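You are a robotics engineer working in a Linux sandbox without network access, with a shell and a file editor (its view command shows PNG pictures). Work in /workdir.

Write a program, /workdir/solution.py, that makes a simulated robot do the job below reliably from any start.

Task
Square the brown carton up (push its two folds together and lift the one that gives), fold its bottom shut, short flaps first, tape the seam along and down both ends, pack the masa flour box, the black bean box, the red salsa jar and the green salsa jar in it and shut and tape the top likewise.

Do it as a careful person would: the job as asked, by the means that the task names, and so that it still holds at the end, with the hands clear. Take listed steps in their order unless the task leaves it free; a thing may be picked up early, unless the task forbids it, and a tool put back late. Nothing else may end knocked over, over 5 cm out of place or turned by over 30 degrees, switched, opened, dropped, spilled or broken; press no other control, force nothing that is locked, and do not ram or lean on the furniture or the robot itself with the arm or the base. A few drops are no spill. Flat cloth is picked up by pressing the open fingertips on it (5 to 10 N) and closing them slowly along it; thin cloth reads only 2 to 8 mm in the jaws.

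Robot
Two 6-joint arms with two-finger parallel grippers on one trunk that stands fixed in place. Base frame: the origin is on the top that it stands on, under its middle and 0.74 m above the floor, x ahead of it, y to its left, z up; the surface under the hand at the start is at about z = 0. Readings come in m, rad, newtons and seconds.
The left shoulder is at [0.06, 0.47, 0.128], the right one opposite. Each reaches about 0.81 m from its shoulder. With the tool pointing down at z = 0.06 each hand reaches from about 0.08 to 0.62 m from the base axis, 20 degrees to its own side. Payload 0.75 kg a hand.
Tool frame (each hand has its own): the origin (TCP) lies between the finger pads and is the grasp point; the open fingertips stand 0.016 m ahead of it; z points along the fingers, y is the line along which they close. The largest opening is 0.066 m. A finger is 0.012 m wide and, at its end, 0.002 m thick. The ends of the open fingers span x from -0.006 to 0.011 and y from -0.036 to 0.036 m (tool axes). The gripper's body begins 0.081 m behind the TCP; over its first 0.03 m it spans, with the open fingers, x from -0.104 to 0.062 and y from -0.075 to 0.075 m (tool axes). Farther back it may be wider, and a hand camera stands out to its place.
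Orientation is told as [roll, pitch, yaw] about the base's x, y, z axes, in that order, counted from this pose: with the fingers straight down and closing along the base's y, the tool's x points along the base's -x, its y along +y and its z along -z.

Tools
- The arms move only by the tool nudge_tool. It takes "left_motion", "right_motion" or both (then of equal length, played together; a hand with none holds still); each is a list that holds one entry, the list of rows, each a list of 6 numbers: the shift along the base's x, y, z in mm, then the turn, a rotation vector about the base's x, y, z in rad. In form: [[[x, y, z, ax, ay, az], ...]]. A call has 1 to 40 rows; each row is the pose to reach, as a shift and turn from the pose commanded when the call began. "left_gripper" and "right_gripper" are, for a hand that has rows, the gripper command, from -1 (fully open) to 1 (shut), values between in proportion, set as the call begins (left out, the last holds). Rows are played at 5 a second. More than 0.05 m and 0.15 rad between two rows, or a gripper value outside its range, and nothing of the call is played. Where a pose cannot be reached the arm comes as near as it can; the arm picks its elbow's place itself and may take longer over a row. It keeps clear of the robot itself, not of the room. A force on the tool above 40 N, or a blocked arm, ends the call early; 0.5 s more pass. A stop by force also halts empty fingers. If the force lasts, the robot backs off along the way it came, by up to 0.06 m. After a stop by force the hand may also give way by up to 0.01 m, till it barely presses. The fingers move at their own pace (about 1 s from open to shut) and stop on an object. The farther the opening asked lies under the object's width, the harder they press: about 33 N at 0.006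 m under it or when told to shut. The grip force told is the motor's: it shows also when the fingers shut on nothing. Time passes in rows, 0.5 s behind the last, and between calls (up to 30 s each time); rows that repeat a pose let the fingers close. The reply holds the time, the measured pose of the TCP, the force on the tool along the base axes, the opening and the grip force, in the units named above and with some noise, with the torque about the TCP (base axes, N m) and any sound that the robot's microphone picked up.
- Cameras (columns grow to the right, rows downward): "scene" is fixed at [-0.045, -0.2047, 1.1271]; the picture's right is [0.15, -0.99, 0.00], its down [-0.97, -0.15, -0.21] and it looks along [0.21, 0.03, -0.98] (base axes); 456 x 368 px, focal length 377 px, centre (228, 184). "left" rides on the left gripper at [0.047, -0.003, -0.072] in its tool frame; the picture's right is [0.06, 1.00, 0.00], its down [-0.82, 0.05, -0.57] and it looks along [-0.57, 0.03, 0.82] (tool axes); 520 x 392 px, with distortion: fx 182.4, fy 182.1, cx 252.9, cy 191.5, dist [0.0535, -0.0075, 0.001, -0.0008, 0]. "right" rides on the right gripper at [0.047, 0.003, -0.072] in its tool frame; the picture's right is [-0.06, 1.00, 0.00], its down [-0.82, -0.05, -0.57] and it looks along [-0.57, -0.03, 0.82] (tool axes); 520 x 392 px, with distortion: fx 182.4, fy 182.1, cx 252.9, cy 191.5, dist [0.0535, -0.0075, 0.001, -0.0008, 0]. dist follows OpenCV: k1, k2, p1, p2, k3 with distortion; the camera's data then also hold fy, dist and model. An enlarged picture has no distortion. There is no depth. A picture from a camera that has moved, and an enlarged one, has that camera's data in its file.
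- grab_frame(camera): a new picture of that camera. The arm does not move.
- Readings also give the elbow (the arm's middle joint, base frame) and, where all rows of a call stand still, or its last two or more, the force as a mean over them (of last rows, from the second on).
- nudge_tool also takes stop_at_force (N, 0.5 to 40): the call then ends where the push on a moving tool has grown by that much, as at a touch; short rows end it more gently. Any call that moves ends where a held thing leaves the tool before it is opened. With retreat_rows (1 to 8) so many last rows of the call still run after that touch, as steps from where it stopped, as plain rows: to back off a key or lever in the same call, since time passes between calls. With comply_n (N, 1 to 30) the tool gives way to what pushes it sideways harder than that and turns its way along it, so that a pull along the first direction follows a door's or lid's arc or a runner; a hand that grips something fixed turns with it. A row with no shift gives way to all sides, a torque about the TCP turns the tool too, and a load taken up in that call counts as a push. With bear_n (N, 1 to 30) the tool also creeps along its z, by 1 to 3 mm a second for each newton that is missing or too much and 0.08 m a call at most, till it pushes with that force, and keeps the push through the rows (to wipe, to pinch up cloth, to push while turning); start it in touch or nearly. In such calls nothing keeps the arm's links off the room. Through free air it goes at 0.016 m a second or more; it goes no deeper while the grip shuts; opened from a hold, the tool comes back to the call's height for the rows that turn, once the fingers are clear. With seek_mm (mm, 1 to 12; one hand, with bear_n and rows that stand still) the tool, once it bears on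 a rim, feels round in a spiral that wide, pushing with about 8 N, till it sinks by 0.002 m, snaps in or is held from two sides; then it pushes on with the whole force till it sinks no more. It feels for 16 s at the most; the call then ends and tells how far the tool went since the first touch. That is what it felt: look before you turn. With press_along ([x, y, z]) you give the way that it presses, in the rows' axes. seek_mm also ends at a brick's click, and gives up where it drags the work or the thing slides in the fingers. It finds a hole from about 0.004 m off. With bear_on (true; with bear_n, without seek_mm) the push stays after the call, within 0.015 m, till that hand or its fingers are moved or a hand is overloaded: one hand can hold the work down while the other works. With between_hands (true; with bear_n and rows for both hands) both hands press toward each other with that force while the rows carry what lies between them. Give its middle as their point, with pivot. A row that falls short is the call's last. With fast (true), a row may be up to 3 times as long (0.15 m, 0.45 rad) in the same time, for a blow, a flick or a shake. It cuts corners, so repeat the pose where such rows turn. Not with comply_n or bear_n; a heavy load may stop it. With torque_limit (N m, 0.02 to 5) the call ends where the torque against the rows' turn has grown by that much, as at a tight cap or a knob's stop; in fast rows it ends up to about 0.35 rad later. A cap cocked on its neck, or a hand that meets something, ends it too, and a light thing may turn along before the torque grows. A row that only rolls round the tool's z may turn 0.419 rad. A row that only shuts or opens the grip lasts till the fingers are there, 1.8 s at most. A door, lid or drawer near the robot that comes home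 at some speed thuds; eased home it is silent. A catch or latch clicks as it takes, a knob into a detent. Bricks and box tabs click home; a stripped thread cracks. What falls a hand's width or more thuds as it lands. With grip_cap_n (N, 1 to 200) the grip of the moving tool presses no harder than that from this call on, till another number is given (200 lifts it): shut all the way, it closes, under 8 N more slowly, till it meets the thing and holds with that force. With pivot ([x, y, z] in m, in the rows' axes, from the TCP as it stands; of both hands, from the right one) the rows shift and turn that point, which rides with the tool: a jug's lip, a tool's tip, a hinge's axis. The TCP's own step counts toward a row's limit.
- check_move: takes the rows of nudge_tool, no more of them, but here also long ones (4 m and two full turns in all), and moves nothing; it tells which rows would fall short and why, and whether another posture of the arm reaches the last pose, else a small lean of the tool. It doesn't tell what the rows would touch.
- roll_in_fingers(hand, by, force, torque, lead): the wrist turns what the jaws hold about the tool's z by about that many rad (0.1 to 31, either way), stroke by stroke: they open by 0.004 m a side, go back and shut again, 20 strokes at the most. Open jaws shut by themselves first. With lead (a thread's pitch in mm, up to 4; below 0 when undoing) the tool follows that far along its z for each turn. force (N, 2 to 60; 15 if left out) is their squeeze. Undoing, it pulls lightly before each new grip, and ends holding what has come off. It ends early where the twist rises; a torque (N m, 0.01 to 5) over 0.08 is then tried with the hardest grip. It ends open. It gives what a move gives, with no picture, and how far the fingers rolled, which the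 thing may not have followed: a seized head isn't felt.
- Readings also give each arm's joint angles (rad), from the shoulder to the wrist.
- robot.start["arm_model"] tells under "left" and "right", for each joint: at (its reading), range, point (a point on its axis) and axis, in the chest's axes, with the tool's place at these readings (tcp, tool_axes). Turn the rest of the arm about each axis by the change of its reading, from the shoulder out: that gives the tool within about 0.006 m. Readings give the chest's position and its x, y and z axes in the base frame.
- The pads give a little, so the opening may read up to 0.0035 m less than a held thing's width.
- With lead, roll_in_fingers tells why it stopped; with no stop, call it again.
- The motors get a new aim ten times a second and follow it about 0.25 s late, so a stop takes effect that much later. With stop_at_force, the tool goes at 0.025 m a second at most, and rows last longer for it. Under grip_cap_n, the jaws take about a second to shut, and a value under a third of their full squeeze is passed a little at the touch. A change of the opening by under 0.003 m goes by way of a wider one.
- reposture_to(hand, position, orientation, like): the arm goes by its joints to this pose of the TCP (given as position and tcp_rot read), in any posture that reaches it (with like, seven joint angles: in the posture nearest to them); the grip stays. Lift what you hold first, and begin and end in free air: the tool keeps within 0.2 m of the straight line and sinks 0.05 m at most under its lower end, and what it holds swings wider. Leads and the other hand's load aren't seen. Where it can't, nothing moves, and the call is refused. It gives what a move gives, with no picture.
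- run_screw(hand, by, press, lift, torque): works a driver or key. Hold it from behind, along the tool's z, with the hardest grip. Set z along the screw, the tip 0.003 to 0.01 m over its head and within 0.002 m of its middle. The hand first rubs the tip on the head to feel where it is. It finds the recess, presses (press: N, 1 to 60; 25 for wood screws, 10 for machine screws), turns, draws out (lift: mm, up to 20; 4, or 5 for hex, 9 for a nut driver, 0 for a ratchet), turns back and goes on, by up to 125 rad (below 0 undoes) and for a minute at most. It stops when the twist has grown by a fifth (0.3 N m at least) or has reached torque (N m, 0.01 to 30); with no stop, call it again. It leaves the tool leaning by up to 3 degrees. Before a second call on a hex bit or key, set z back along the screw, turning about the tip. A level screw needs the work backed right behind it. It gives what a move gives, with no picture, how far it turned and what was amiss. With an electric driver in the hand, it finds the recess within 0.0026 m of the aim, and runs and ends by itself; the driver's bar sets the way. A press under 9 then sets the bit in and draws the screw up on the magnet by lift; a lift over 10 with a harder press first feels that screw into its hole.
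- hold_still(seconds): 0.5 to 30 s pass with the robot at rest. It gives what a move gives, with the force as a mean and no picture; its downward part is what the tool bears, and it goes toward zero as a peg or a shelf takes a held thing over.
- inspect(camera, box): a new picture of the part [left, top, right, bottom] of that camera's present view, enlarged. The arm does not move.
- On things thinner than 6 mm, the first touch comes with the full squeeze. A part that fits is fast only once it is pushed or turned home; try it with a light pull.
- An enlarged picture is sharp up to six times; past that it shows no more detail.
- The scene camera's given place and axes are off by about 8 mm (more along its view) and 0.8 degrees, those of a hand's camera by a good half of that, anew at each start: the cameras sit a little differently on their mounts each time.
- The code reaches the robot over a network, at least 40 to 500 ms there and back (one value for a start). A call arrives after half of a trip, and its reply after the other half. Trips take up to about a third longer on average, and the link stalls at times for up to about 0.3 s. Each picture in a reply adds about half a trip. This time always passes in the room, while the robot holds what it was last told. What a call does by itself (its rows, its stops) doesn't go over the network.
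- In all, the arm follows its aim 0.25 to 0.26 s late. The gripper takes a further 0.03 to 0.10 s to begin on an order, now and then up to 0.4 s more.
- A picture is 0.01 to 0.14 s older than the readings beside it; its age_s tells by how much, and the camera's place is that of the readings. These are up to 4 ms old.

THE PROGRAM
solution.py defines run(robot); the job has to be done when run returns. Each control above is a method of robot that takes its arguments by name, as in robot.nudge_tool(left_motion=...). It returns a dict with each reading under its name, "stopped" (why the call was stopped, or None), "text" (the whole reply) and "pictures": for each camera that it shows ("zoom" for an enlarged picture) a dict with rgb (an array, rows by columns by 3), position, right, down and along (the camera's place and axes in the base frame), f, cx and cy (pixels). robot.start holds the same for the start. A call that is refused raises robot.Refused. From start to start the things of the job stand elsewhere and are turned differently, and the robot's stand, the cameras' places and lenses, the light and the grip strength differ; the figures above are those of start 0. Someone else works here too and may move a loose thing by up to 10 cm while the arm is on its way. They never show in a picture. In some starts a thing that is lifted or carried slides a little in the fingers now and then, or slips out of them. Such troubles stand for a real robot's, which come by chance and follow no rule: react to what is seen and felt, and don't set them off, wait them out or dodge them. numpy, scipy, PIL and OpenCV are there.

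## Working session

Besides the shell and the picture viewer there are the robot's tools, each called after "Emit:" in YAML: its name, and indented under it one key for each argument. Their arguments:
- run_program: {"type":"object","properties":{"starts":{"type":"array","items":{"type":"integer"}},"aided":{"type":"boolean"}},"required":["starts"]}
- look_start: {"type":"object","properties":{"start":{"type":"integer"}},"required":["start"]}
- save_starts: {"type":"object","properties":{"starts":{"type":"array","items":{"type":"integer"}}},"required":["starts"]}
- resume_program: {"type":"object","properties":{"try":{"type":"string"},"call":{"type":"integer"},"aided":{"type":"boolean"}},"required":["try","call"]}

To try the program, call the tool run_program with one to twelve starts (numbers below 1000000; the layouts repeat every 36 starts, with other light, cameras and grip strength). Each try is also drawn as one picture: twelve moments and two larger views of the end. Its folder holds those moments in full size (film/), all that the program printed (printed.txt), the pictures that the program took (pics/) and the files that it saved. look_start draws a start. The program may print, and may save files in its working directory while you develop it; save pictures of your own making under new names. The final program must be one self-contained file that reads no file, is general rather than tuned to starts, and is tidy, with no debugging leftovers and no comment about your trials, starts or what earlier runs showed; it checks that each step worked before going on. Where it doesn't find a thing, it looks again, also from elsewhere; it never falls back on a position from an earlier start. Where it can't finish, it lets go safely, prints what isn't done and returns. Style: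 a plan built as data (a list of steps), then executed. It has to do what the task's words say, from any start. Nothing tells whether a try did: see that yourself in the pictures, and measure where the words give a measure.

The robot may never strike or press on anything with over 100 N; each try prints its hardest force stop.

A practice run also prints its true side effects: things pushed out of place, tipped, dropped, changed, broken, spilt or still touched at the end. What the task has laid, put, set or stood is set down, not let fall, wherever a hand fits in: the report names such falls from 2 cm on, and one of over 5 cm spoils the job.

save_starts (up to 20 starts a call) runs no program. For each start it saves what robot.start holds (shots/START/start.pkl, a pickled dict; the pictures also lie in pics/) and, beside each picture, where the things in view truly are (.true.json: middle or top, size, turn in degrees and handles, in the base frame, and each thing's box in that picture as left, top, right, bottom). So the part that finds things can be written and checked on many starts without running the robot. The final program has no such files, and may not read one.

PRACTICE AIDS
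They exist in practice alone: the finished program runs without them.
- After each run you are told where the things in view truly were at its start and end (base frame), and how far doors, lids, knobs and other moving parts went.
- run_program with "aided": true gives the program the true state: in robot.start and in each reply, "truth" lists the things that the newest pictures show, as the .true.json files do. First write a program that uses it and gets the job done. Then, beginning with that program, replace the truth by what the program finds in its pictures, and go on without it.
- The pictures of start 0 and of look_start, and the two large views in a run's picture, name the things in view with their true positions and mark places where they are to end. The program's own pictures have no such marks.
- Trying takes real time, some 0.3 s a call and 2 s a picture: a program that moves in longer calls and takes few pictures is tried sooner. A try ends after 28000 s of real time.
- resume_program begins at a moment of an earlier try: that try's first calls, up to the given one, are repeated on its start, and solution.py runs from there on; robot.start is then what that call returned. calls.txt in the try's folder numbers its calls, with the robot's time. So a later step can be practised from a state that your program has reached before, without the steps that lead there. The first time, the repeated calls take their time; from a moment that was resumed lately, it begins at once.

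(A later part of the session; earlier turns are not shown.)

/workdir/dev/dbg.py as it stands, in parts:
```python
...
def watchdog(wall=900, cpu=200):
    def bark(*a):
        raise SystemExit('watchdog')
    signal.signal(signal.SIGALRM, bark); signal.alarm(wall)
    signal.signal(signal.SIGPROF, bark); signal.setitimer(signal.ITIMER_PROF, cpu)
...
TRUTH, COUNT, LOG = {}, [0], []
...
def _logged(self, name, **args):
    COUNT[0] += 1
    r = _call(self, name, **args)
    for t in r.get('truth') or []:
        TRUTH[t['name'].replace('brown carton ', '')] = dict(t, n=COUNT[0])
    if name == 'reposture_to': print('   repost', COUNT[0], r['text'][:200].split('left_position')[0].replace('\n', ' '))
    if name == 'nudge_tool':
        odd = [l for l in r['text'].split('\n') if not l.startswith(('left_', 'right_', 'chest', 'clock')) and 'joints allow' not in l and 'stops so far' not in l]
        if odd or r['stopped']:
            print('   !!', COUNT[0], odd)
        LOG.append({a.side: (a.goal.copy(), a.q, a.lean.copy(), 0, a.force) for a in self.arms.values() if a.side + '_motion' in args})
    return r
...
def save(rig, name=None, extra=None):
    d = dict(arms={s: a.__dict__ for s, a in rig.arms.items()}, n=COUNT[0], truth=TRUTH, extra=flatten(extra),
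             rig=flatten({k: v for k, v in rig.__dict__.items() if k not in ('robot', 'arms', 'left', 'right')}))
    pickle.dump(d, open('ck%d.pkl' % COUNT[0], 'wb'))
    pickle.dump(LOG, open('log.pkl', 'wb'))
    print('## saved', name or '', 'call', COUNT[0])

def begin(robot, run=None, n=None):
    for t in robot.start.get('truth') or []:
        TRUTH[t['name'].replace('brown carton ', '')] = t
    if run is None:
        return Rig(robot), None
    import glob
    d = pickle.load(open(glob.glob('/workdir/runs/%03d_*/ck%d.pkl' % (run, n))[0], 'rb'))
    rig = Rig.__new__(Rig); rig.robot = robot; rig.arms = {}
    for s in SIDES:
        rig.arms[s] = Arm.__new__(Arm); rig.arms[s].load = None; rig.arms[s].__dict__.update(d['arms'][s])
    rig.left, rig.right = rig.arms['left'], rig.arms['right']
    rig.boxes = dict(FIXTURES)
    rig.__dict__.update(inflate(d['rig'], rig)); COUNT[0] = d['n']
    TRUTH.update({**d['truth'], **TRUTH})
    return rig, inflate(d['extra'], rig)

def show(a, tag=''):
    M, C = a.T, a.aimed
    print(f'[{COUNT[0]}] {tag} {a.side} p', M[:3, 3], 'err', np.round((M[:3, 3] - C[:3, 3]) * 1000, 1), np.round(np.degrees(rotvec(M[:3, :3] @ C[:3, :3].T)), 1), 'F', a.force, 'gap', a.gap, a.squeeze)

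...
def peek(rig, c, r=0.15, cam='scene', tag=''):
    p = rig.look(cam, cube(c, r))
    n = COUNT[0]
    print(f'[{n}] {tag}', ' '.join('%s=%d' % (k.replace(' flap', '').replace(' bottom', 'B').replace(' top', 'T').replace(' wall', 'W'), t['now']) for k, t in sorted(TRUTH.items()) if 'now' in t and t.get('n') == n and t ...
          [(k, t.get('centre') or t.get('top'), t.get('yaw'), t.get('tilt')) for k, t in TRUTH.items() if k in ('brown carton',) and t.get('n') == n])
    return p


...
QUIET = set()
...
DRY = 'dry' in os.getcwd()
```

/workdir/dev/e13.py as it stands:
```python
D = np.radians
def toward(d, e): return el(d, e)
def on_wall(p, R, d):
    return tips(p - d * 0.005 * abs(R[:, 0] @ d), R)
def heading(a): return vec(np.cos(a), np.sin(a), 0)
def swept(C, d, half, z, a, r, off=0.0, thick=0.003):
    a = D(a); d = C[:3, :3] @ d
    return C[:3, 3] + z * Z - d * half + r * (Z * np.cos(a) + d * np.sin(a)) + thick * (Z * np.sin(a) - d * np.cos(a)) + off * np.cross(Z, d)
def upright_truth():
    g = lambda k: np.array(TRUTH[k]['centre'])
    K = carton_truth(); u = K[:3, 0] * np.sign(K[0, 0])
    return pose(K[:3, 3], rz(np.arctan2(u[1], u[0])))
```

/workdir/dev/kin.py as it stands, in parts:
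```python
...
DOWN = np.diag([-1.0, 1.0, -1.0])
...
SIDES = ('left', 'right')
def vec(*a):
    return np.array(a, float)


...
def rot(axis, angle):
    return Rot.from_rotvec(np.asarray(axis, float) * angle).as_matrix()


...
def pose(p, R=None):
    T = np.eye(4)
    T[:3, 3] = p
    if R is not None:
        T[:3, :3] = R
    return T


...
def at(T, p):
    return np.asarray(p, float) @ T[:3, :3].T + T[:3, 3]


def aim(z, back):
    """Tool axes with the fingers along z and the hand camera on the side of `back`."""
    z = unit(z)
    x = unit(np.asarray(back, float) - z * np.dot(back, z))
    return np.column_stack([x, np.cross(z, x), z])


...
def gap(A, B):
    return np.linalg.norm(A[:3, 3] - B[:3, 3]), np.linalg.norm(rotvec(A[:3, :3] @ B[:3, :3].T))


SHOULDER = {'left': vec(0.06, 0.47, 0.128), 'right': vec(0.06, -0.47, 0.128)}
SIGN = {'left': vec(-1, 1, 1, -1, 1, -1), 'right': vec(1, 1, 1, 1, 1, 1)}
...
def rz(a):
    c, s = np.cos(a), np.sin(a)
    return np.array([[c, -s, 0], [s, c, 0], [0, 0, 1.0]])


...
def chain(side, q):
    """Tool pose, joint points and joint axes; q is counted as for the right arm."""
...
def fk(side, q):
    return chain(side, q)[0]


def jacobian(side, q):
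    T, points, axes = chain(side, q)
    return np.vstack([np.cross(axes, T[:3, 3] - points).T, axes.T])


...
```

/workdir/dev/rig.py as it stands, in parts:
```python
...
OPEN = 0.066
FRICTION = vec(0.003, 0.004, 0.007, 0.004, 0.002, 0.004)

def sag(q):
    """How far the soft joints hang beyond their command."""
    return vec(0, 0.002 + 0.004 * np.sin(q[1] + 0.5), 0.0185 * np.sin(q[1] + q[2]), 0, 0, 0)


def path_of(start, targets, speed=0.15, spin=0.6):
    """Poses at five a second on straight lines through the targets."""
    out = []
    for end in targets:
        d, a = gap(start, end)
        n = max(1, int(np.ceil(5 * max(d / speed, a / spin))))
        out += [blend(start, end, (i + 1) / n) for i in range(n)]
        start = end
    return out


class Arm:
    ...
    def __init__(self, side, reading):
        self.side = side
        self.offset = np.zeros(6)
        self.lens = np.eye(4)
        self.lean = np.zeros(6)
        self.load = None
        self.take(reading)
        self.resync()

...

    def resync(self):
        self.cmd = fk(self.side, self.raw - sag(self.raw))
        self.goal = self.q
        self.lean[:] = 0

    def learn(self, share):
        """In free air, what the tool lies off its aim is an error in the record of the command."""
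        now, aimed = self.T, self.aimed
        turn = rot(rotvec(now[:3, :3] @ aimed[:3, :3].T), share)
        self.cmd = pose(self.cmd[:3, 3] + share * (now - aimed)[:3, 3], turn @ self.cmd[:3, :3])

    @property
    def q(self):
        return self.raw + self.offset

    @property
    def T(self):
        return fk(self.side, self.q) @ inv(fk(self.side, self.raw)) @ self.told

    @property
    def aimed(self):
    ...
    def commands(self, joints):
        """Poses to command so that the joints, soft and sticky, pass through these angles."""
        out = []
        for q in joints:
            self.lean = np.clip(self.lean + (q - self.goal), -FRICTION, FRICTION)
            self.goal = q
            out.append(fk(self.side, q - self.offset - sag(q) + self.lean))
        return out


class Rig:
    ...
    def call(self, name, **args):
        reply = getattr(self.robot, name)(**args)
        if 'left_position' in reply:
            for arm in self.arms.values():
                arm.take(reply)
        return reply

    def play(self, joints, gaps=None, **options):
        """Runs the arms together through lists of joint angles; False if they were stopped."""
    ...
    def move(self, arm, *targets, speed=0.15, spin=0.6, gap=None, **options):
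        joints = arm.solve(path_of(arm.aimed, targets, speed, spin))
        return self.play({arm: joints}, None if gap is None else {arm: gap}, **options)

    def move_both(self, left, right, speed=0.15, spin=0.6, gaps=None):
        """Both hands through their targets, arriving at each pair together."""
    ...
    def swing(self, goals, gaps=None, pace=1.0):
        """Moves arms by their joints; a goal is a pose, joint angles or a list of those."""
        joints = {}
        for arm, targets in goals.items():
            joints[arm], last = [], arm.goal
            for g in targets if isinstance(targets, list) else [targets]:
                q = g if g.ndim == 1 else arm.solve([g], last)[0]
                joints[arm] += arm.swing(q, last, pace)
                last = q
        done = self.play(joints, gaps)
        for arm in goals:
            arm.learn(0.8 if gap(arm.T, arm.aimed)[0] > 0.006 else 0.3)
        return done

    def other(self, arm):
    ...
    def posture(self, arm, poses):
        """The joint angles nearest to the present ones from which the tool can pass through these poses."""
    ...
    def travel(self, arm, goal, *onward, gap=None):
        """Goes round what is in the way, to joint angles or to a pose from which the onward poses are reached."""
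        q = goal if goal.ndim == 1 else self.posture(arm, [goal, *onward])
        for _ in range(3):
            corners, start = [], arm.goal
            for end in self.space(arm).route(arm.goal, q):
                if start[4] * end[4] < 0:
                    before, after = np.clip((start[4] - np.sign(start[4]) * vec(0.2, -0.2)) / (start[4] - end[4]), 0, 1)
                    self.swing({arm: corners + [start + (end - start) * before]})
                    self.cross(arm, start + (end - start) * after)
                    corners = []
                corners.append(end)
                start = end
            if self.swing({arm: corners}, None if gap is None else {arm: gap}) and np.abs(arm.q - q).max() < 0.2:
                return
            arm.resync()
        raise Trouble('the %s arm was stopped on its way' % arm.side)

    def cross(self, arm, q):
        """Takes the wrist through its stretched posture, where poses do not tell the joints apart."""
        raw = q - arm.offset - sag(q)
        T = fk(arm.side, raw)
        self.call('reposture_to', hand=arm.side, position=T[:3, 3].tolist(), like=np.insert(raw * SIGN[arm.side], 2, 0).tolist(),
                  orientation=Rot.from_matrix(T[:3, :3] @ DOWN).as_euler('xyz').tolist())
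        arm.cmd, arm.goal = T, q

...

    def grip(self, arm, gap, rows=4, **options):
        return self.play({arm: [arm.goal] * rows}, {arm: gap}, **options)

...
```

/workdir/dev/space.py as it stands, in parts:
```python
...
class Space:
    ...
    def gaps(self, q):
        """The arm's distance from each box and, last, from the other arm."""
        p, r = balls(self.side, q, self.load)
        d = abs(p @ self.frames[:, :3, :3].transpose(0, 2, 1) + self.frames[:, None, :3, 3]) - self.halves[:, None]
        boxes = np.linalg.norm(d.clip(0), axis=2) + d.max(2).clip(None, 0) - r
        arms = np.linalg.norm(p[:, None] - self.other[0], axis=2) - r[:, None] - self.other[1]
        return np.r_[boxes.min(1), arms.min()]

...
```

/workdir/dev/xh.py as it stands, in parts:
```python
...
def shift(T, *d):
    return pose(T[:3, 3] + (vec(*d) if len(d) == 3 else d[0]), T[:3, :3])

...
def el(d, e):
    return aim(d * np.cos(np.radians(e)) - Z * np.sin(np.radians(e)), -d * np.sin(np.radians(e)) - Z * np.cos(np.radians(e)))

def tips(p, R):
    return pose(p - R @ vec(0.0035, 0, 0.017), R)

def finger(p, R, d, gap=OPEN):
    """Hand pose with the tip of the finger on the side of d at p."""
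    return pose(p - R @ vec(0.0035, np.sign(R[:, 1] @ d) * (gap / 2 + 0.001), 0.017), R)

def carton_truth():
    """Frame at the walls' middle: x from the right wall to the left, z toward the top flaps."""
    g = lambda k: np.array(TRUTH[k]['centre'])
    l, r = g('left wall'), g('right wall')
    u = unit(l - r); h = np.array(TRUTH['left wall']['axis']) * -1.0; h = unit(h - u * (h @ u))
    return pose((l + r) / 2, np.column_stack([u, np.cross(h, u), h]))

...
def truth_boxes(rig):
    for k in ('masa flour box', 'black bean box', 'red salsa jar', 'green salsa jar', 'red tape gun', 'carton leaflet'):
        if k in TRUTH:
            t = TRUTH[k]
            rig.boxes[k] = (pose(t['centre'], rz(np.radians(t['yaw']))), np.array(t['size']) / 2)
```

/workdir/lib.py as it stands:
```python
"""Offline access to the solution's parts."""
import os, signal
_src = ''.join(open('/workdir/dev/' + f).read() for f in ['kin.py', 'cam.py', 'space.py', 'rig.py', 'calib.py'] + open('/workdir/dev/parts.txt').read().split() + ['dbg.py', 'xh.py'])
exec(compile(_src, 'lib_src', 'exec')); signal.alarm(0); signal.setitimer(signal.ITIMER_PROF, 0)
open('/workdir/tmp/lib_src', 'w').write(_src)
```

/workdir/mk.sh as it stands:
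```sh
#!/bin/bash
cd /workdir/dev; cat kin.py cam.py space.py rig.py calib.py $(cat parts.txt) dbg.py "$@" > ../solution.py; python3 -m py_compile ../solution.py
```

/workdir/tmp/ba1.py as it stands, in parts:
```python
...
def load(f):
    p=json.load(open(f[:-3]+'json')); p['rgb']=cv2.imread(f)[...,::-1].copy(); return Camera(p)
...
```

```bash
cd /workdir; cat > fitarm.py <<'E'
from lib import *
import glob
def grav(side,q):
    "gravity torque regressors: masses at upper mid, elbow, wrist, hand"
    T,P,A=chain(side,q)
    pts=[(P[2],2),(P[3],3),(at(T,vec(-0.01,0,-0.12)),6)]
    out=np.zeros((6,3))
    for k,(p,n) in enumerate(pts):
        for j in range(n): out[j,k]=np.cross(A[j],p-P[j])@(-Z)
    return out
for f in sorted(glob.glob('runs/031*/id.pkl')):
    d=pickle.load(open(f,'rb')); print(f)
    for side in SIDES:
        r=[x for x in d if x[0]==side]
        Q=np.array([x[1] for x in r]); S=np.array([x[2] for x in r]); E=np.array([x[3]-x[1] for x in r])*1000
        tau=np.array([jacobian(side,x[3]).T@np.r_[x[4],x[5]] for x in r])
        G=np.array([grav(side,q) for q in Q])
        for j in range(6):
            m=(E[::2,j]+E[1::2,j])/2; h=-(E[::2,j]-E[1::2,j])/2*S[::2,j]; th=-(tau[::2,j]-tau[1::2,j])/2*S[::2,j]
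            A=np.c_[np.ones(len(m)),G[::2,j]]; x=np.linalg.lstsq(A,m,rcond=1e-6)[0]
            g=G[::2,j]@vec(1,1,1)
            B=np.c_[np.ones(len(m)),abs(G[::2,j])] if 0 else np.c_[np.ones(len(m)),abs(g)]; y=np.linalg.lstsq(B,h,rcond=1e-6)[0]
            print(side[0],j,'mean',np.round(x,1),'res %.1f'%np.std(A@x-m),'| fric',np.round(y,1),'res %.1f'%np.std(B@y-h),'range %.1f..%.1f'%(h.min(),h.max()),'K %.0f'%(th@h/(h@h)*1000), 'taumean %.2f'%np.std((tau[::2,j]+tau[1::2,j])/2))
E
python3 fitarm.py
```

```text
runs/031_start1/id.pkl
l 0 mean [-0.7  0.   0.   0. ] res 8.6 | fric [4.4 0. ] res 3.7 range -5.0..11.5 K 32 taumean 0.16
l 1 mean [-3.2  2.8  8.7 40.6] res 1.8 | fric [4.  7.5] res 1.4 range 2.5..13.0 K 62 taumean 0.21
l 2 mean [ 3.2 -0.   1.5 18.4] res 2.1 | fric [4.9 4.6] res 3.1 range 1.0..14.5 K 171 taumean 0.23
l 3 mean [  1.2   0.    0.  121. ] res 9.6 | fric [ 2.4 15.1] res 4.4 range -6.5..10.5 K 23 taumean 0.09
l 4 mean [ 0.2  0.   0.  64.5] res 2.8 | fric [ 0.3 38.6] res 2.8 range -2.0..11.0 K -8 taumean 0.15
l 5 mean [ 0.7  0.   0.  89.5] res 4.8 | fric [ 5.7 64.4] res 3.6 range 0.0..14.0 K 11 taumean 0.03
r 0 mean [-0.7  0.   0.   0. ] res 6.3 | fric [2.6 0. ] res 8.1 range -23.5..17.0 K 16 taumean 0.17
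r 1 mean [-1.  12.2  7.6 28.7] res 1.7 | fric [2.2 9.4] res 1.4 range 0.5..12.5 K 26 taumean 0.29
r 2 mean [ 0.1 -0.  13.2 27. ] res 3.4 | fric [11.2 -2.4] res 1.9 range 7.5..13.5 K 179 taumean 0.17
r 3 mean [ 0.7  0.   0.  99.1] res 6.5 | fric [ 1.  43.8] res 8.8 range -25.0..19.0 K 4 taumean 0.13
r 4 mean [-0.5  0.   0.  77. ] res 3.0 | fric [  4.  -31.7] res 2.3 range -2.0..7.0 K -11 taumean 0.17
r 5 mean [ -1.1   0.    0.  146.6] res 2.8 | fric [   5.7 -190.5] res 4.0 range -1.5..11.0 K 6 taumean 0.02
runs/031_start2/id.pkl
l 0 mean [2.8 0.  0.  0. ] res 2.6 | fric [3.8 0. ] res 3.0 range -4.0..9.0 K 50 taumean 0.16
l 1 mean [  4.1  59.9 -33.   57.9] res 2.0 | fric [2.8 7.9] res 2.0 range 1.0..11.0 K 29 taumean 0.17
l 2 mean [ 1.  -0.   3.3 25. ] res 3.9 | fric [ 3.1 10.4] res 3.2 range 2.5..16.0 K 175 taumean 0.25
l 3 mean [ -1.5   0.    0.  106.3] res 4.2 | fric [-0.3 78. ] res 4.3 range -12.5..8.0 K 30 taumean 0.12
l 4 mean [-1.1  0.   0.  78.8] res 3.3 | fric [4.  6.7] res 2.2 range 0.5..8.0 K 17 taumean 0.23
l 5 mean [   1.5    0.     0.  -196.6] res 4.4 | fric [   7.5 -464.9] res 3.5 range -0.5..15.0 K 11 taumean 0.03
r 0 mean [-1.  0.  0.  0.] res 11.2 | fric [7.3 0. ] res 14.1 range -17.0..53.0 K 6 taumean 0.16
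r 1 mean [ 2.8 21.6 33.3 -1.4] res 1.6 | fric [2.4 8.2] res 3.6 range -1.5..14.0 K 77 taumean 0.28
r 2 mean [ -3.9  -0.  -19.9  66.7] res 2.8 | fric [ 13.2 -10.4] res 5.6 range -3.5..19.0 K 115 taumean 0.26
r 3 mean [ 1.5  0.   0.  93.5] res 11.1 | fric [ 2.7 82.6] res 13.9 range -23.5..46.5 K -3 taumean 0.14
r 4 mean [ 4.3  0.   0.  -0.4] res 6.4 | fric [ -3.3 146. ] res 6.2 range -6.0..24.5 K 57 taumean 0.27
r 5 mean [ -1.7   0.    0.  -94.1] res 4.5 | fric [  2.2 223.4] res 3.2 range -3.5..9.5 K 11 taumean 0.02
runs/031_start3/id.pkl
l 0 mean [2.3 0.  0.  0. ] res 6.8 | fric [6.3 0. ] res 3.9 range -5.0..11.0 K 30 taumean 0.12
l 1 mean [ -0.4  26.  -62.4  90.1] res 2.3 | fric [ 2.6 10.3] res 2.5 range -1.0..14.5 K 73 taumean 0.28
l 2 mean [ -0.8  -0.  105.4 -53.8] res 4.2 | fric [7.5 1.9] res 4.2 range -2.5..15.0 K 159 taumean 0.17
l 3 mean [ -0.1   0.    0.  109.9] res 6.0 | fric [-1.1 82.9] res 3.0 range -4.5..7.5 K 4 taumean 0.11
l 4 mean [ -1.4   0.    0.  101.9] res 4.5 | fric [ 2.5 29.1] res 2.9 range -1.0..10.5 K -72 taumean 0.12
l 5 mean [ -0.5   0.    0.  319.9] res 3.4 | fric [  4.  -61.1] res 3.4 range -3.5..8.5 K 13 taumean 0.03
r 0 mean [-1.8  0.   0.   0. ] res 10.2 | fric [7.9 0. ] res 6.4 range 1.5..30.5 K 11 taumean 0.19
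r 1 mean [ 6.1 49.7 -6.7 23.4] res 2.4 | fric [ 3.1 11.7] res 2.5 range 3.5..17.0 K 62 taumean 0.60
r 2 mean [ -4.5   0.   74.3 -18.5] res 5.1 | fric [ 1.8 13.6] res 6.0 range -7.0..20.0 K 144 taumean 0.74
r 3 mean [ 1.5  0.   0.  33.8] res 8.4 | fric [ 0.8 35.6] res 5.1 range -14.0..9.0 K 8 taumean 0.09
r 4 mean [ -3.2   0.    0.  171. ] res 3.1 | fric [ 3.2 20.1] res 3.4 range 0.0..12.5 K -109 taumean 0.55
r 5 mean [  -3.     0.     0.  -411.3] res 5.6 | fric [   4.8 -142.2] res 4.1 range -7.0..9.5 K 6 taumean 0.03
```

```bash
cd /workdir; cat > tmp/f2.py <<'E'
from lib import *
np.set_printoptions(precision=1,suppress=True,linewidth=190)
d=pickle.load(open('runs/031_start2/id.pkl','rb'))
for x in d:
    if x[0]=='right':
        A,B=fk(x[0],x[1]),fk(x[0],x[3])
        print(np.round(x[1],1),x[2].astype(int),(x[3]-x[1])*1000,'dp',(B-A)[:3,3]*1000,'tau',jacobian(x[0],x[3]).T@np.r_[x[4],x[5]])
E
PYTHONPATH=. python3 tmp/f2.py
```

```text
Traceback (most recent call last):
  File "/workdir/tmp/f2.py", line 1, in <module>
    from lib import *
  File "/workdir/lib.py", line 4, in <module>
    exec(compile(_src, 'lib_src', 'exec')); signal.alarm(0); signal.setitimer(signal.ITIMER_PROF, 0)
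    ~~~~^^^^^^^^^^^^^^^^^^^^^^^^^^^^^^^^^^
  File "lib_src", line 140, in <module>
ModuleNotFoundError: No module named 'cv2'
```

```bash
cd /workdir; echo $PYTHONPATH; cp tmp/f2.py f2.py; python3 f2.py
```

```text
[ 0.6 -0.6  0.6 -1.3  0.7 -0.3] [ 1  1 -1 -1  1  1] [ -3.6 -12.2  12.7   1.7  -1.7  -9.5] dp [-3.1 -1.8 -1.2] tau [-0.1 -0.3  0.9  0.3  0.9 -0. ]
[ 0.6 -0.6  0.6 -1.3  0.7 -0.3] [-1 -1  1  1 -1 -1] [ -1.6   3.8 -21.3  15.7  11.3  -7.5] dp [-3.  -3.4  0. ] tau [ 0.  -0.1 -0.9 -0.2 -0.8  0.1]
[ 0.4 -0.8  2.3 -0.6  0.5  0.3] [-1 -1  1  1 -1 -1] [ 1.5  7.3  5.8  4.4  4.4 -3.9] dp [ 0.5  0.7 -5.9] tau [ 0.6 -0.1 -1.7  0.  -0.9  0.1]
[ 0.4 -0.8  2.3 -0.6  0.5  0.3] [ 1  1 -1 -1  1  1] [-15.5  -0.7  23.8  18.4  -6.6 -17.9] dp [ -0.6  -3.2 -11.1] tau [-0.3  0.4  1.8  0.1  0.8 -0. ]
[-0.2 -0.6  1.1  1.4  1.5  1.3] [-1 -1  1  1  1 -1] [ 76.9   2.8   0.5 -66.7 -27.8   2.9] dp [ 0.7 -0.7 -0.3] tau [-0.1 -0.3 -1.1  0.4 -1.3  0. ]
[-0.2 -0.6  1.1  1.4  1.5  1.3] [ 1  1 -1 -1 -1  1] [-29.1  -5.2  16.5  26.3  21.2 -10.1] dp [ 1.2  0.3 -4.2] tau [ 0.1  0.2  1.4 -0.7  1.8 -0.1]
[-0.1 -0.7  2.1  1.4  1.4  1.2] [ 1 -1  1  1 -1  1] [ 0.6 10.9  3.8 -9.8 -5.1 -8.7] dp [ 4.2 -0.9 -5. ] tau [-1.3  0.5 -1.2  0.4 -1.  -0.1]
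[-0.1 -0.7  2.1  1.4  1.4  1.2] [-1  1 -1 -1  1 -1] [ 2.6  4.9 21.8  2.2  4.9 -3.7] dp [ 0.2  0.6 -7.7] tau [ 0.5  0.   1.4 -0.6  0.6  0.1]
[ 0.7 -0.3  1.2 -0.7  1.3 -0.2] [-1 -1  1  1  1 -1] [ 3.   8.  12.8  0.6 -6.1  6.9] dp [ 3.5  4.5 -6.7] tau [ 1.  -0.2 -2.2 -0.2 -2.   0.1]
[ 0.7 -0.3  1.2 -0.7  1.3 -0.2] [ 1  1 -1 -1 -1  1] [-4.   3.  19.8  5.6  9.9 -0.1] dp [  1.8   0.2 -10.4] tau [-0.9  0.7  2.7  0.3  2.1 -0.1]
[ 0.4 -0.2  0.6 -0.1  1.6 -1.1] [ 1 -1 -1  1 -1  1] [  4.5  19.8   2.  -11.4  13.5  -3.9] dp [ 8.7  2.8 -9.1] tau [ 0.   1.4  1.2 -0.   0.7 -0.1]
[ 0.4 -0.2  0.6 -0.1  1.6 -1.1] [-1  1  1 -1  1 -1] [ 4.5 -4.2  9.   4.6 -2.5  5.1] dp [-0.9  2.1 -1. ] tau [ 0.2 -1.6 -1.8  0.1 -1.3  0.1]
[ 0.7 -0.6  1.5  1.5  1.3 -0.6] [-1 -1  1  1  1 -1] [  8.1   4.5   3.3 -13.2  -1.3   4.6] dp [ 1.8  2.8 -3.4] tau [-0.1  0.1 -1.3  0.6 -1.1  0.1]
[ 0.7 -0.6  1.5  1.5  1.3 -0.6] [ 1  1 -1 -1 -1  1] [-10.9  -0.5  17.3   0.8  12.7  -7.4] dp [ 3.4  1.3 -6.2] tau [ 0.2 -0.1  1.  -0.5  0.9 -0. ]
[ 0.6 -0.7  1.3  1.4  0.7 -0.9] [-1 -1  1 -1 -1 -1] [-53.9   1.3   1.8  58.4  35.5  -8.5] dp [ 0.   0.9 -1. ] tau [-0.   0.2 -0.8  0.3 -0.5  0.1]
[ 0.6 -0.7  1.3  1.4  0.7 -0.9] [ 1  1 -1  1  1  1] [-19.9  -4.7  10.8  10.4  17.5  -3.5] dp [ 1.1  1.5 -3.8] tau [-0.   0.4  1.9 -0.6  1.  -0.1]
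[-0.  -0.5  0.9  0.6  1.2  1. ] [-1  1 -1 -1 -1  1] [ 26.   -3.2  17.3 -34.5   4.1   8.3] dp [ 3.5 -0.1 -6.5] tau [-0.1  2.3  3.2 -0.6  2.3 -0.1]
[-0.  -0.5  0.9  0.6  1.2  1. ] [ 1 -1  1  1  1 -1] [-21.    5.8  -5.7  12.5   5.1   1.3] dp [ 2.5 -2.2 -0. ] tau [-0.4 -0.8 -1.9  0.1 -1.8  0.1]
[ 0.1  0.1  0.8 -0.4  1.1 -1.2] [-1  1  1  1 -1  1] [ 5.5  1.4 14.5 -6.2 -3.5 -2.3] dp [ 2.7  2.  -5.5] tau [ 0.5 -1.6 -1.9 -0.2 -1.2 -0.1]
[ 0.1  0.1  0.8 -0.4  1.1 -1.2] [ 1 -1 -1 -1  1 -1] [-2.5 29.4 13.5 -1.2  8.5  5.7] dp [ 12.7  -1.  -21.5] tau [-0.4  2.7  2.2  0.3  0.9  0.1]
[-0.3 -0.7  1.3  0.4  0.7  1.1] [-1  1  1  1 -1  1] [-0.9  4.1 -9.   7.6 10.1 -9.5] dp [0.1 1.3 0.7] tau [ 0.2 -1.1 -1.8  0.2 -0.7 -0. ]
[-0.3 -0.7  1.3  0.4  0.7  1.1] [ 1 -1 -1 -1  1 -1] [-2.9  1.1 26.   2.6 -5.9 -4.5] dp [ 7.4 -2.7 -8.8] tau [-0.2  1.5  2.3 -0.3  1.1  0. ]
[ 0.2  0.1  0.8 -1.3  1.6 -0.3] [ 1  1 -1 -1 -1 -1] [-2.3  4.3 14.8  7.1  9.8  6. ] dp [ 3.3  0.2 -7.7] tau [-1.8  0.4  1.7  0.8  2.8  0.1]
[ 0.2  0.1  0.8 -1.3  1.6 -0.3] [-1 -1  1  1  1  1] [ 3.7 25.3  2.8  0.1  2.8 -1. ] dp [ 11.7   3.9 -10. ] tau [ 1.6  1.1 -0.4 -0.1 -2.  -0.1]
[-0.1 -0.5  1.8  0.5  1.1  1.1] [-1 -1 -1  1 -1  1] [ 6.  14.5 15.9 -6.   9.8 -5.9] dp [  0.5   1.3 -12.9] tau [ 0.3  1.3  1.7 -0.3  0.6 -0.1]
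[-0.1 -0.5  1.8  0.5  1.1  1.1] [ 1  1  1 -1  1 -1] [-4.   0.5 -0.1 -1.   0.8  4.1] dp [ 0.2 -1.4 -0.3] tau [-0.8 -1.  -1.5  0.  -0.7  0.1]
[-0.3 -0.7  1.9  0.5  1.4 -0. ] [ 1 -1  1  1  1 -1] [-12.1   7.1   1.4  -4.6   3.7   2.9] dp [ 1.2 -4.1 -3.1] tau [-0.6 -0.3 -2.1  0.2 -1.3  0.1]
[-0.3 -0.7  1.9  0.5  1.4 -0. ] [-1  1 -1 -1 -1  1] [ 8.9  1.1 22.4 -2.6  3.7 -3.1] dp [-1.8  2.3 -9.4] tau [ 0.7  0.5  2.1 -0.1  1.2 -0. ]
[-0.3  0.3  1.2  1.4  1.5  1. ] [ 1 -1 -1  1  1  1] [ -5.2  29.4  18.1 -11.1   1.7  -2.8] dp [  6.5  -4.8 -21.1] tau [-0.6  1.7  1.  -0.9 -0.2 -0.1]
[-0.3  0.3  1.2  1.4  1.5  1. ] [-1  1  1 -1 -1 -1] [ 8.8 11.4 -4.9 -6.1 -3.3  9.2] dp [ 3.   3.  -4.8] tau [-0.3 -0.6 -1.1  0.8 -0.7  0.1]
[ 0.5 -0.8  0.5  1.1  1.6 -1.2] [-1  1  1 -1 -1 -1] [  1.5  -5.  -25.4   8.4  12.3   9.8] dp [-10.5  -5.8  -3.2] tau [ 0.5 -1.1 -0.3  0.4  0.4  0.1]
[ 0.5 -0.8  0.5  1.1  1.6 -1.2] [ 1 -1 -1  1  1  1] [-5.5 -7.  12.6 -1.6 -1.7 -9.2] dp [ 0.6  1.1 -0.8] tau [-0.7  1.   1.  -0.5  1.  -0.1]
```

```bash
cd /workdir; cat > fitarm.py <<'E'
from lib import *
import glob
np.set_printoptions(precision=1,suppress=True,linewidth=190)
D=[(k,)+x for k,f in enumerate(sorted(glob.glob('runs/031*/id.pkl'))) for x in pickle.load(open(f,'rb'))]
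def loads(q):
    T,P,A=chain('right',q)
    c=at(T,vec(-0.015,0,-0.125))
    arm=lambda p: np.cross(A,p-P)@(-Z)
    return arm(P[2])*vec(0,1,0,0,0,0), arm(P[3])*vec(0,1,1,0,0,0), arm(c)
D=[x for x in D if np.hypot(*(chain('right',x[2])[1][3]-SHOULDER['right'])[:2])>0.15]
print(len(D))
L=np.array([loads(x[2]) for x in D]); S=np.array([x[3] for x in D]); E=np.array([x[4]-x[2] for x in D])*1000
J=np.array([jacobian('right',x[2]) for x in D])
def model(p):
    g=L[:,0]*p[0]+L[:,1]*p[1]+L[:,2]
    s=g*np.r_[0,p[2:7]]
    return s-S*(p[7:13]+p[13:19]*abs(s))
f=least_squares(lambda p:np.r_[(model(p)-E).ravel(),(p[13:19]-0.3)*3],np.r_[0.5,0.5,[20]*5,[3]*6,[0.3]*6],loss='soft_l1',f_scale=3)
print(np.round(f.x,2).tolist()); r=E-model(f.x); print('joint res',r.std(0))
c=np.einsum('nij,nj->ni',J,r)[:,:3]; print('cart res',c.std(0),np.percentile(np.linalg.norm(c,axis=1),[50,90,99]))
old=np.array([sag(x[2])-x[3]*FRICTION for x in D])*1000; c=np.einsum('nij,nj->ni',J,E-old)[:,:3]; print('old',c.std(0),np.percentile(np.linalg.norm(c,axis=1),[50,90,99]))
for k in range(3):
    for s in SIDES:
        m=np.array([x[0]==k and x[1]==s for x in D]); print(k,s,'bias',r[m].mean(0),'fric',(-r[m]*S[m]).mean(0))
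E
python3 fitarm.py
```

```text
122
[0.37, 0.21, 31.24, 27.64, 107.85, 83.82, -2.43, 4.79, 2.56, 7.89, 2.12, 1.66, 4.4, 0.3, 0.52, 0.06, 0.18, 0.38, 0.29]
joint res [3.2 3.7 6.6 4.5 4.6 5.1]
cart res [1.  0.9 0.9] [1.3 2.2 3.8]
old [2.5 1.7 3. ] [ 2.9  9.1 13.1]
0 left bias [ 0.6 -0.7  0.7 -1.  -1.9  1.1] fric [-0.5 -0.2 -1.5 -0.9 -1.7  1. ]
0 right bias [-0.5 -1.2  1.8  0.1 -1.3 -1.1] fric [-1.  -0.6  1.8  0.9 -1.1  0.7]
1 left bias [ 1.8  1.  -1.2 -0.6 -0.3  1.1] fric [-0.3 -0.8  0.4  0.3  1.4 -0.2]
1 right bias [ 0.6  0.8  0.3 -0.7 -0.9  0.6] fric [-0.9 -2.  -0.3  0.6 -1.8  0.5]
2 left bias [-0.4  0.8 -1.7  2.6  1.  -1.3] fric [ 2.   0.5 -1.5 -1.5  0.3 -1.3]
2 right bias [ 0.9  0.9 -2.2 -1.3  2.1 -0.7] fric [ 0.6  1.6 -0.1  0.7  1.2 -1. ]
```

```bash
cd /workdir/dev; python3 - <<'E'
s=open('rig.py').read()
a=s.index("FRICTION = "); b=s.index("def path_of")
s=s[:a]+'''GIVE = vec(0, 0.0312, 0.0276, 0.108, 0.084, 0)
FRICTION = vec(0.0048, 0.0026, 0.0079, 0.0021, 0.0017, 0.0044)
LOAD_FRICTION = vec(0, 0.52, 0.06, 0.18, 0.38, 0)


'''+s[b:]
s=s.replace("""        self.load = None
        self.take""","""        self.trim = np.zeros(6)
        self.load = None
        self.burden = np.zeros(4)
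        self.take""")
a=s.index("    def resync(self)"); b=s.index("    @property\n    def q(self)")
s=s[:a]+'''    def sag(self, q):
        """How far the soft joints hang beyond their command; the burden is a place on the tool and a share of the hand's weight."""
        T, points, axes = chain(self.side, q)
        levers = (0.37 * vec(0, 1, 0, 0, 0, 0)[:, None] * (points[2] - points) + 0.21 * vec(0, 1, 1, 0, 0, 0)[:, None] * (points[3] - points)
                  + at(T, vec(-0.015, 0, -0.125)) - points + self.burden[3] * (at(T, self.burden[:3]) - points))
        return -np.cross(axes, levers)[:, 2] * GIVE

    def resync(self):
        """After a stop the command is the pose that the arm stands in."""
        self.cmd, self.goal, self.anchored = self.told, self.q, False
        self.lean, self.trim = np.zeros(6), np.zeros(6)

'''+s[b:]
s=s.replace("""            self.lean = np.clip(self.lean + (q - self.goal), -FRICTION, FRICTION)
            self.goal = q
            out.append(fk(self.side, q - self.offset - sag(q) + self.lean))""","""            sag = self.sag(q)
            friction = FRICTION + LOAD_FRICTION * abs(sag)
            self.lean = np.clip(self.lean + 5 * (q - self.goal) / friction, -1, 1)
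            self.goal = q
            out.append(fk(self.side, q - self.offset - sag + self.lean * friction + self.trim))""")
s=s.replace("""        done = self.play(joints, gaps)
        for arm in goals:
            arm.learn(0.8 if gap(arm.T, arm.aimed)[0] > 0.006 else 0.3)
        return done
""","""            arm.trim = np.zeros(6)
        return self.play(joints, gaps)
""")
s=s.replace("""        for _ in range(3):
            corners, start""","""        for _ in range(3):
            if not arm.anchored or gap_between(arm.T, arm.aimed)[0] > 0.007:
                self.anchor(arm, arm.q)
            corners, start""")
s=s.replace("self.cross(arm,","self.anchor(arm,")
a=s.index("    def cross(self"); b=s.index("    def grip(self")
s=s[:a]+'''    def anchor(self, arm, q):
        """Commands joint angles outright; this also takes the wrist through its stretched posture."""
        arm.trim = np.zeros(6)
        T = arm.commands([q])[0]
        self.call('reposture_to', hand=arm.side, position=T[:3, 3].tolist(),
                  orientation=Rot.from_matrix(T[:3, :3] @ DOWN).as_euler('xyz').tolist(),
                  like=np.insert((q - arm.offset) * SIGN[arm.side], 2, 0).tolist())
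        arm.cmd, arm.anchored = T, True

    def settle(self, *arms, within=0.0015, tries=2):
        """Takes out what the joints have fallen short by, in free air."""
        for _ in range(tries):
            off = [a for a in arms if gap_between(a.T, a.aimed)[0] > within]
            if not off:
                return
            for a in off:
                error = a.goal - a.q
                a.lean = np.where(abs(error) > 0.002, np.sign(error), a.lean)
                a.trim += np.clip(error, -0.01, 0.01) * 0.8
            self.play({a: [a.goal] for a in off})

'''+s[b:]
import re
s=re.sub(r'(?<![\w.])gap\(', 'apart(', s).replace('gap_between(','apart(')
open('rig.py','w').write(s)
for f in ('kin.py','calib.py'):
    s=open(f).read(); s=re.sub(r'(?<![\w.])gap\(', 'apart(', s); open(f,'w').write(s)
s=open('dbg.py').read()
s=s.replace("rig.arms[s].load = None; rig.arms[s].__dict__.update(d['arms'][s])","rig.arms[s].__dict__.update(dict(load=None, trim=np.zeros(6), burden=np.zeros(4), anchored=False), **d['arms'][s])")
s=s.replace("    if name == 'reposture_to': print('   repost', COUNT[0], r['text'][:200].split('left_position')[0].replace('\\n', ' '))\n","")
open('dbg.py','w').write(s)
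E
grep -n "apart\|resync" rig.py | head -20
```

```text
17:        d, a = apart(start, end)
36:        self.resync()
54:    def resync(self):
85:        d, a = np.max([apart(A, B) for A, B in zip(P, P[1:])], 0) * 10
129:            steps = [apart(last[a], c[i]) for a, c in cmds.items()]
147:                    a.resync()
200:            if not arm.anchored or apart(arm.T, arm.aimed)[0] > 0.007:
213:            arm.resync()
228:            off = [a for a in arms if apart(a.T, a.aimed)[0] > within]
```

```bash
cd /workdir/dev; cat >> e13.py <<'E'
def clamped(c, yaw, roll, half, skew=0.0):
    u = heading(yaw)
    return [on_wall(c - d * half, rz(skew) @ rot(u, roll) @ aim(d, -Z), d) for d in (-u, u)]
def mover(rig):
    def go(*pairs, **k): rig.move_both([p[0] for p in pairs], [p[1] for p in pairs], **k); show(rig.left); show(rig.right)
    return go
def both_to(rig, way, gaps=(None, None), order=(0, 1)):
    for i in order: rig.travel((rig.left, rig.right)[i], *[w[i] for w in way], gap=gaps[i])
def truth_or(c, yaw): return pose(c, rz(yaw)) if DRY else upright_truth()
E
cat > e14.py <<'E'
def run(robot):
    watchdog(600)
    rig, _ = begin(robot, 24, 148)
    L, R = rig.left, rig.right; go = mover(rig)
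    truth_boxes(rig)
    C = carton_truth(); c, u = C[:3, 3], C[:3, 0]; yaw = np.arctan2(u[1], u[0])
    rig.boxes['carton'] = (C, vec(0.118, 0.078, 0.126))
    spot = vec(0.24, 0.0, 0.127); y1 = D(80); y2 = D(15)
    way = [clamped(c + 0.02 * Z, yaw, 0, 0.145), clamped(c + 0.005 * Z, yaw, 0, 0.13), clamped(c + 0.005 * Z, yaw, 0, 0.102),
           clamped(c + 0.09 * Z, yaw, 0, 0.102)] + [clamped(spot + 0.045 * Z, y1, D(r), 0.102) for r in (30, 60, 90)] + [clamped(spot, y1, D(90), 0.102), clamped(spot, y1, D(90), 0.14)]
    C = pose(spot, rz(y1))
    def flaps(a, e, r=0.05): return [tips(swept(C, d, 0.105, 0.047, a, r, thick=0.005), el(C[:3, :3] @ d, e)) for d in (-X, X)]
    crease = [flaps(-40, 25)] + [flaps(a, 35 + 0.2 * a) for a in np.linspace(-10, 105, 9)]
    both_to(rig, way + crease, (OPEN, OPEN), (1, 0))
    QUIET.add('carton')
    go(way[1]); rig.settle(L, R)
    go(way[2], speed=0.04)
    go(*way[3:-2], speed=0.1)
    go(*way[-2:], speed=0.05)
    peek(rig, spot, 0.2)
    go(*crease[:2]); go(*crease[2:], speed=0.08); peek(rig, spot, 0.2)
    way = [clamped(spot, y1, D(90), 0.135), clamped(spot, y1, D(90), 0.102)] + [clamped(spot + 0.012 * Z, y1 + (y2 - y1) * s, D(90), 0.102, D(35) * s) for s in np.linspace(0, 1, 7)] + [clamped(spot, y2, D(90), 0.102, D(35)), clamped(spot, y2, D(90), 0.13, D(35))]
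    go(*crease[::-1], way[0]); peek(rig, spot, 0.2)
    go(way[1], speed=0.04); go(*way[2:-2], speed=0.1); go(*way[-2:], speed=0.05)
    peek(rig, spot, 0.2)
    C = truth_or(spot, y2); print(C)
    rig.boxes['carton'] = (C, vec(0.108, 0.078, 0.126))
    save(rig, extra=C)
    shut(rig, C)

def shut(rig, C):
    L, R = rig.left, rig.right; go = mover(rig); spot = C[:3, 3]
    f, s = C[:3, 0], C[:3, 1]
    def near(a, r, tilt, side, up=0): return finger(swept(C, X, 0.105, 0.047, a, r, thick=0.003 + 0.007 * np.cos(D(a))) - side * s + up * Z, el(s, 90 - tilt), -f)
    def far(a, r, tilt, side, up=0): return finger(swept(C, -X, 0.105, 0.047, a, r, thick=0.003 + 0.001 * np.cos(D(a))) + side * s + up * Z, el(-s, 90 - tilt), -f)
    way = [(far(-12, 0.058, 24, 0, 0.035), near(-12, 0.058, 24, 0, 0.035))]
    for a, rl, rr, tilt, side in ((-12, 58, 58, 24, 0), (0, 58, 58, 24, 0), (15, 56, 58, 24, 0), (30, 54, 58, 24, 0), (45, 50, 58, 22, 0), (60, 45, 58, 14, 12), (75, 38, 58, 5, 22), (90, 32, 58, 0, 25)):
        way.append((far(a, rl / 1000, tilt, side / 1000 * 1.5), near(a, rr / 1000, tilt, side / 1000 * 0.8)))
    way += [(far(96, 0.032, 0, 0.038), near(88, 0.071, 0, 0.02)), (far(96, 0.032, 0, 0.038), near(95, 0.071, 0, 0.02))]
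    both_to(rig, way)
    go(way[1]); rig.settle(L, R)
    go(*way[2:7], speed=0.06); peek(rig, spot + 0.05 * Z, 0.17)
    go(*way[7:], speed=0.06); peek(rig, spot + 0.05 * Z, 0.17)
    rig.move(L, shift(L.aimed, 0.03 * Z + 0.02 * f), far(0, 0.07, 15, 0.038, 0.02)); peek(rig, spot + 0.05 * Z, 0.17)
    save(rig, extra=C)
    def long(d, a, r, along, e=35, up=0): return tips(swept(C, d, 0.075, 0.051, a, r) + along * f + up * Z - 0.004 * (C[:3, :3] @ d) * np.cos(D(a)), el(C[:3, :3] @ d, e))
    way = [long(-Y, a, 0.055 - 0.00015 * a, 0.02, 19) for a in np.linspace(-30, 92, 12)]
    rig.travel(L, *way)
    rig.move(L, *way[1:7], speed=0.06); show(R); show(L); peek(rig, spot + 0.05 * Z, 0.17)
    rig.move(L, *way[7:], speed=0.06); show(R); show(L); peek(rig, spot + 0.05 * Z, 0.17)
    save(rig, extra=C)
E
../mk.sh xh.py e13.py e14.py; ../dry.py
```

```text
   ~~ 176 left {'arm': -3}
   ~~ 176 right {'arm': -3}
   ~~ 178 left {'arm': 0}
   ~~ 183 left {'arm': -1} 
dry run OK, calls 184
```

Emit:
resume_program:
  try: "024_start0"
  call: 148
  aided: true

```text
start 0: the program ran to its end; ended at 368 s after 37 calls; force stops 0; side effects: kit carton right bottom is still touched; picture: runs/032_start0/film.png
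truly, at the start (base frame, m): masa flour box middle [0.235, 0.176, 0.038], turned 149.0 degrees; brown carton inside top [0.012, -0.191, 0.079], turned -89.0 degrees; black bean box middle [0.312, -0.132, 0.033], turned 86.0 degrees; red salsa jar middle [0.41, 0.084, 0.036], turned 130.0 degrees; green salsa jar middle [0.223, -0.033, 0.036], turned 179.0 degrees; red tape gun middle [0.328, -0.435, 0.029], turned -87.0 degrees; brown carton back top flap middle [0.147, -0.339, 0.011], turned to 0.0 degrees (shut 90.0, open 0.0); brown carton back wall middle [0.058, -0.34, 0.011], turned to 178.0 degrees (shut 90.0, open 0.0); brown carton front top flap middle [0.145, -0.189, 0.002], turned to 0.0 degrees (shut 90.0, open 0.0); brown carton left top flap middle [0.141, -0.159, 0.008], turned to 0.0 degrees (shut 90.0, open 0.0); brown carton back bottom flap middle [-0.031, -0.341, 0.011], turned to 0.0 degrees (shut 90.0, open 0.0); carton leaflet middle [0.603, -0.216, 0.133], turned -76.0 degrees; brown carton left wall middle [0.056, -0.16, 0.008], turned to 2.0 degrees (shut 90.0, open 0.0)
truly, at the end (base frame, m): brown carton middle [0.24, 0.035, 0.126], turned -165.0 degrees; brown carton inside top [0.259, -0.04, 0.171], turned -165.0 degrees; black bean box middle [0.423, 0.371, 0.033], turned -179.0 degrees; red salsa jar middle [0.423, 0.58, 0.036], turned -166.0 degrees; green salsa jar middle [0.437, 0.475, 0.036], turned -109.0 degrees; brown carton front bottom flap middle [0.24, 0.034, 0.215], turned to 1.6 degrees (shut 90.0, open 0.0); brown carton right bottom flap middle [0.195, -0.055, 0.174], turned to 88.2 degrees (shut 90.0, open 0.0); brown carton left bottom flap middle [0.337, -0.02, 0.198], turned to 50.2 degrees (shut 90.0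, open 0.0); brown carton back bottom flap middle [0.285, -0.113, 0.215], turned to -1.3 degrees (shut 90.0, open 0.0); brown carton right wall middle [0.159, -0.066, 0.126], turned to 92.3 degrees (shut 90.0, open 0.0); brown carton back wall middle [0.285, -0.112, 0.126], turned to 87.7 degrees (shut 90.0, open 0.0); brown carton left wall middle [0.365, -0.012, 0.126], turned to 92.3 degrees (shut 90.0, open 0.0); brown carton front top flap middle [0.239, 0.036, 0.038], turned to -2.3 degrees (shut 90.0, open 0.0); brown carton right top flap middle [0.159, -0.066, 0.042], turned to 0.1 degrees (shut 90.0, open 0.0); brown carton back top flap middle [0.284, -0.11, 0.038], turned to 3.1 degrees (shut 90.0, open 0.0); brown carton left top flap middle [0.365, -0.012, 0.042], turned to 0.2 degrees (shut 90.0, open 0.0)
truly, parts that move: brown carton back top flap turns from 90 (shut) to 0 (open) degrees: 0 at the start, -0.2 to 3.9 on the way, 3.1 at the end; brown carton back wall turns from 90 (shut) to 0 (open) degrees: 178 at the start, 87.3 to 178 on the way, 87.7 at the end; brown carton front top flap turns from 90 (shut) to 0 (open) degrees: 0 at the start, -2.4 to 1.3 on the way, -2.3 at the end; brown carton left top flap turns from 90 (shut) to 0 (open) degrees: 0 at the start, 0 to 0.2 on the way, 0.2 at the end; brown carton back bottom flap turns from 90 (shut) to 0 (open) degrees: 0 at the start, -1.5 to 0 on the way, -1.3 at the end; brown carton left wall turns from 90 (shut) to 0 (open) degrees: 2 at the start, 2 to 92.7 on the way, 92.3 at the end; brown carton right wall turns from 90 (shut) to 0 (open) degrees: 82.7 at the start, 82.7 to 92.7 on the way, 92.3 at the end; brown carton right top flap turns from 90 (shut) to 0 (open) degrees: 0.1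 at the start, 0.1 to 0.1 on the way, 0.1 at the end
7]  left p [0.3812 0.0457 0.1271] err [-0.7  0.5  0.1] [-0.  -0.1  0. ] F [-9.6  5.1  2.7] gap 0.0656 0.2
[167]  right p [ 0.1043 -0.049   0.127 ] err [0.9 0.6 0. ] [ 0.1 -0.1  0.1] F [ 2.2 -1.7  2.7] gap 0.0659 0.1
[168]  backT=1 backW=88 frontB=0 leftB=50 leftT=0 leftW=91 rightB=51 rightT=0 rightW=91 [('brown carton', [0.217, 0.075, 0.127], -164.0, 90)]
[[ 0.9601 -0.2796  0.      0.24  ]
 [ 0.2796  0.9601  0.      0.002 ]
 [ 0.      0.      1.      0.127 ]
 [ 0.      0.      0.      1.    ]]
## saved  call 168
[173]  left p [0.3874 0.0471 0.2479] err [-0.4 -1.8  1. ] [ 0.  -0.1 -0.2] F [  8.5 -10.8   4.8] gap 0.0656 0.0
[173]  right p [ 0.1532 -0.0268  0.2472] err [1.1 0.7 1.6] [-0.  -0.  -0.3] F [ 2.5 10.9  3.4] gap 0.0659 0.0
[175]  left p [0.3337 0.0491 0.2185] err [1.2 0.7 1.6] [-0.3  0.1  0.4] F [-3.4  8.4 -3.9] gap 0.0656 0.0
[175]  right p [ 0.217  -0.0153  0.2257] err [-2.8 -0.7 -0.3] [0.5 0.1 0.3] F [ -2.5 -10.1  -4. ] gap 0.0659 0.1
[176]  backT=0 backW=93 frontB=0 leftB=55 leftT=0 leftW=87 rightB=55 rightT=0 rightW=87 [('brown carton', [0.217, 0.078, 0.127], -162.0, 90)]
   ~~ 177 left {'arm': -3}
   ~~ 177 right {'arm': -3}
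[177]  left p [0.3338 0.0663 0.1943] err [0.8 1.3 3.8] [-0.6 -0.   0.6] F [ 4.2 -5.5  3.7] gap 0.0656 0.1
[177]  right p [ 0.2375 -0.0129  0.1952] err [-7.  1.  8.] [0.7 0.1 1. ] F [-1.6  6.5  7.8] gap 0.0658 0.1
[178]  backB=-1 backT=0 backW=92 frontB=-1 leftB=83 leftT=0 leftW=87 rightB=85 rightT=0 rightW=87 [('brown carton', [0.217, 0.079, 0.126], -157.0, 90)]
   ~~ 179 left {'arm': 0}
[180]  backB=-1 backT=0 backW=92 frontB=-1 frontT=1 leftB=50 leftW=87 rightB=86 rightT=0 rightW=87 [('brown carton', [0.217, 0.079, 0.127], -157.0, 90)]
## saved  call 180
[182]  right p [ 0.2446 -0.0164  0.1933] err [ 0.1 -2.5  6.1] [ 0.4 -0.3  0.3] F [1.3 5.2 7.6] gap 0.0659 0.0
[182]  left p [0.2431 0.0717 0.2327] err [2.3 0.7 4.3] [-0.5  0.   0.3] F [-2.9  9.   2.4] gap 0.0655 0.0
[183]  backB=-1 backT=3 backW=87 frontB=7 frontT=0 leftB=50 leftW=92 rightB=87 rightT=0 rightW=92 [('brown carton', [0.23, 0.058, 0.127], -164.0, 90)]
   ~~ 184 left {'arm': -1}
[184]  right p [ 0.2475 -0.0167  0.1931] err [ 3.  -2.8  5.9] [ 0.7 -0.4  0.1] F [1.6 4.7 5. ] gap 0.0659 0.0
[184]  left p [0.2461 0.054  0.1907] err [ 0.4 -0.2  2.3] [-0.4 -0.2 -0.1] F [0.7 1.7 4.4] gap 0.0656 0.2
[185]  backB=-1 backT=3 backW=87 frontB=1 frontT=-2 leftB=50 leftW=92 rightB=88 rightT=0 rightW=92 [('brown carton', [0.24, 0.035, 0.126], -165.0, 90)]
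## saved  call 185
```

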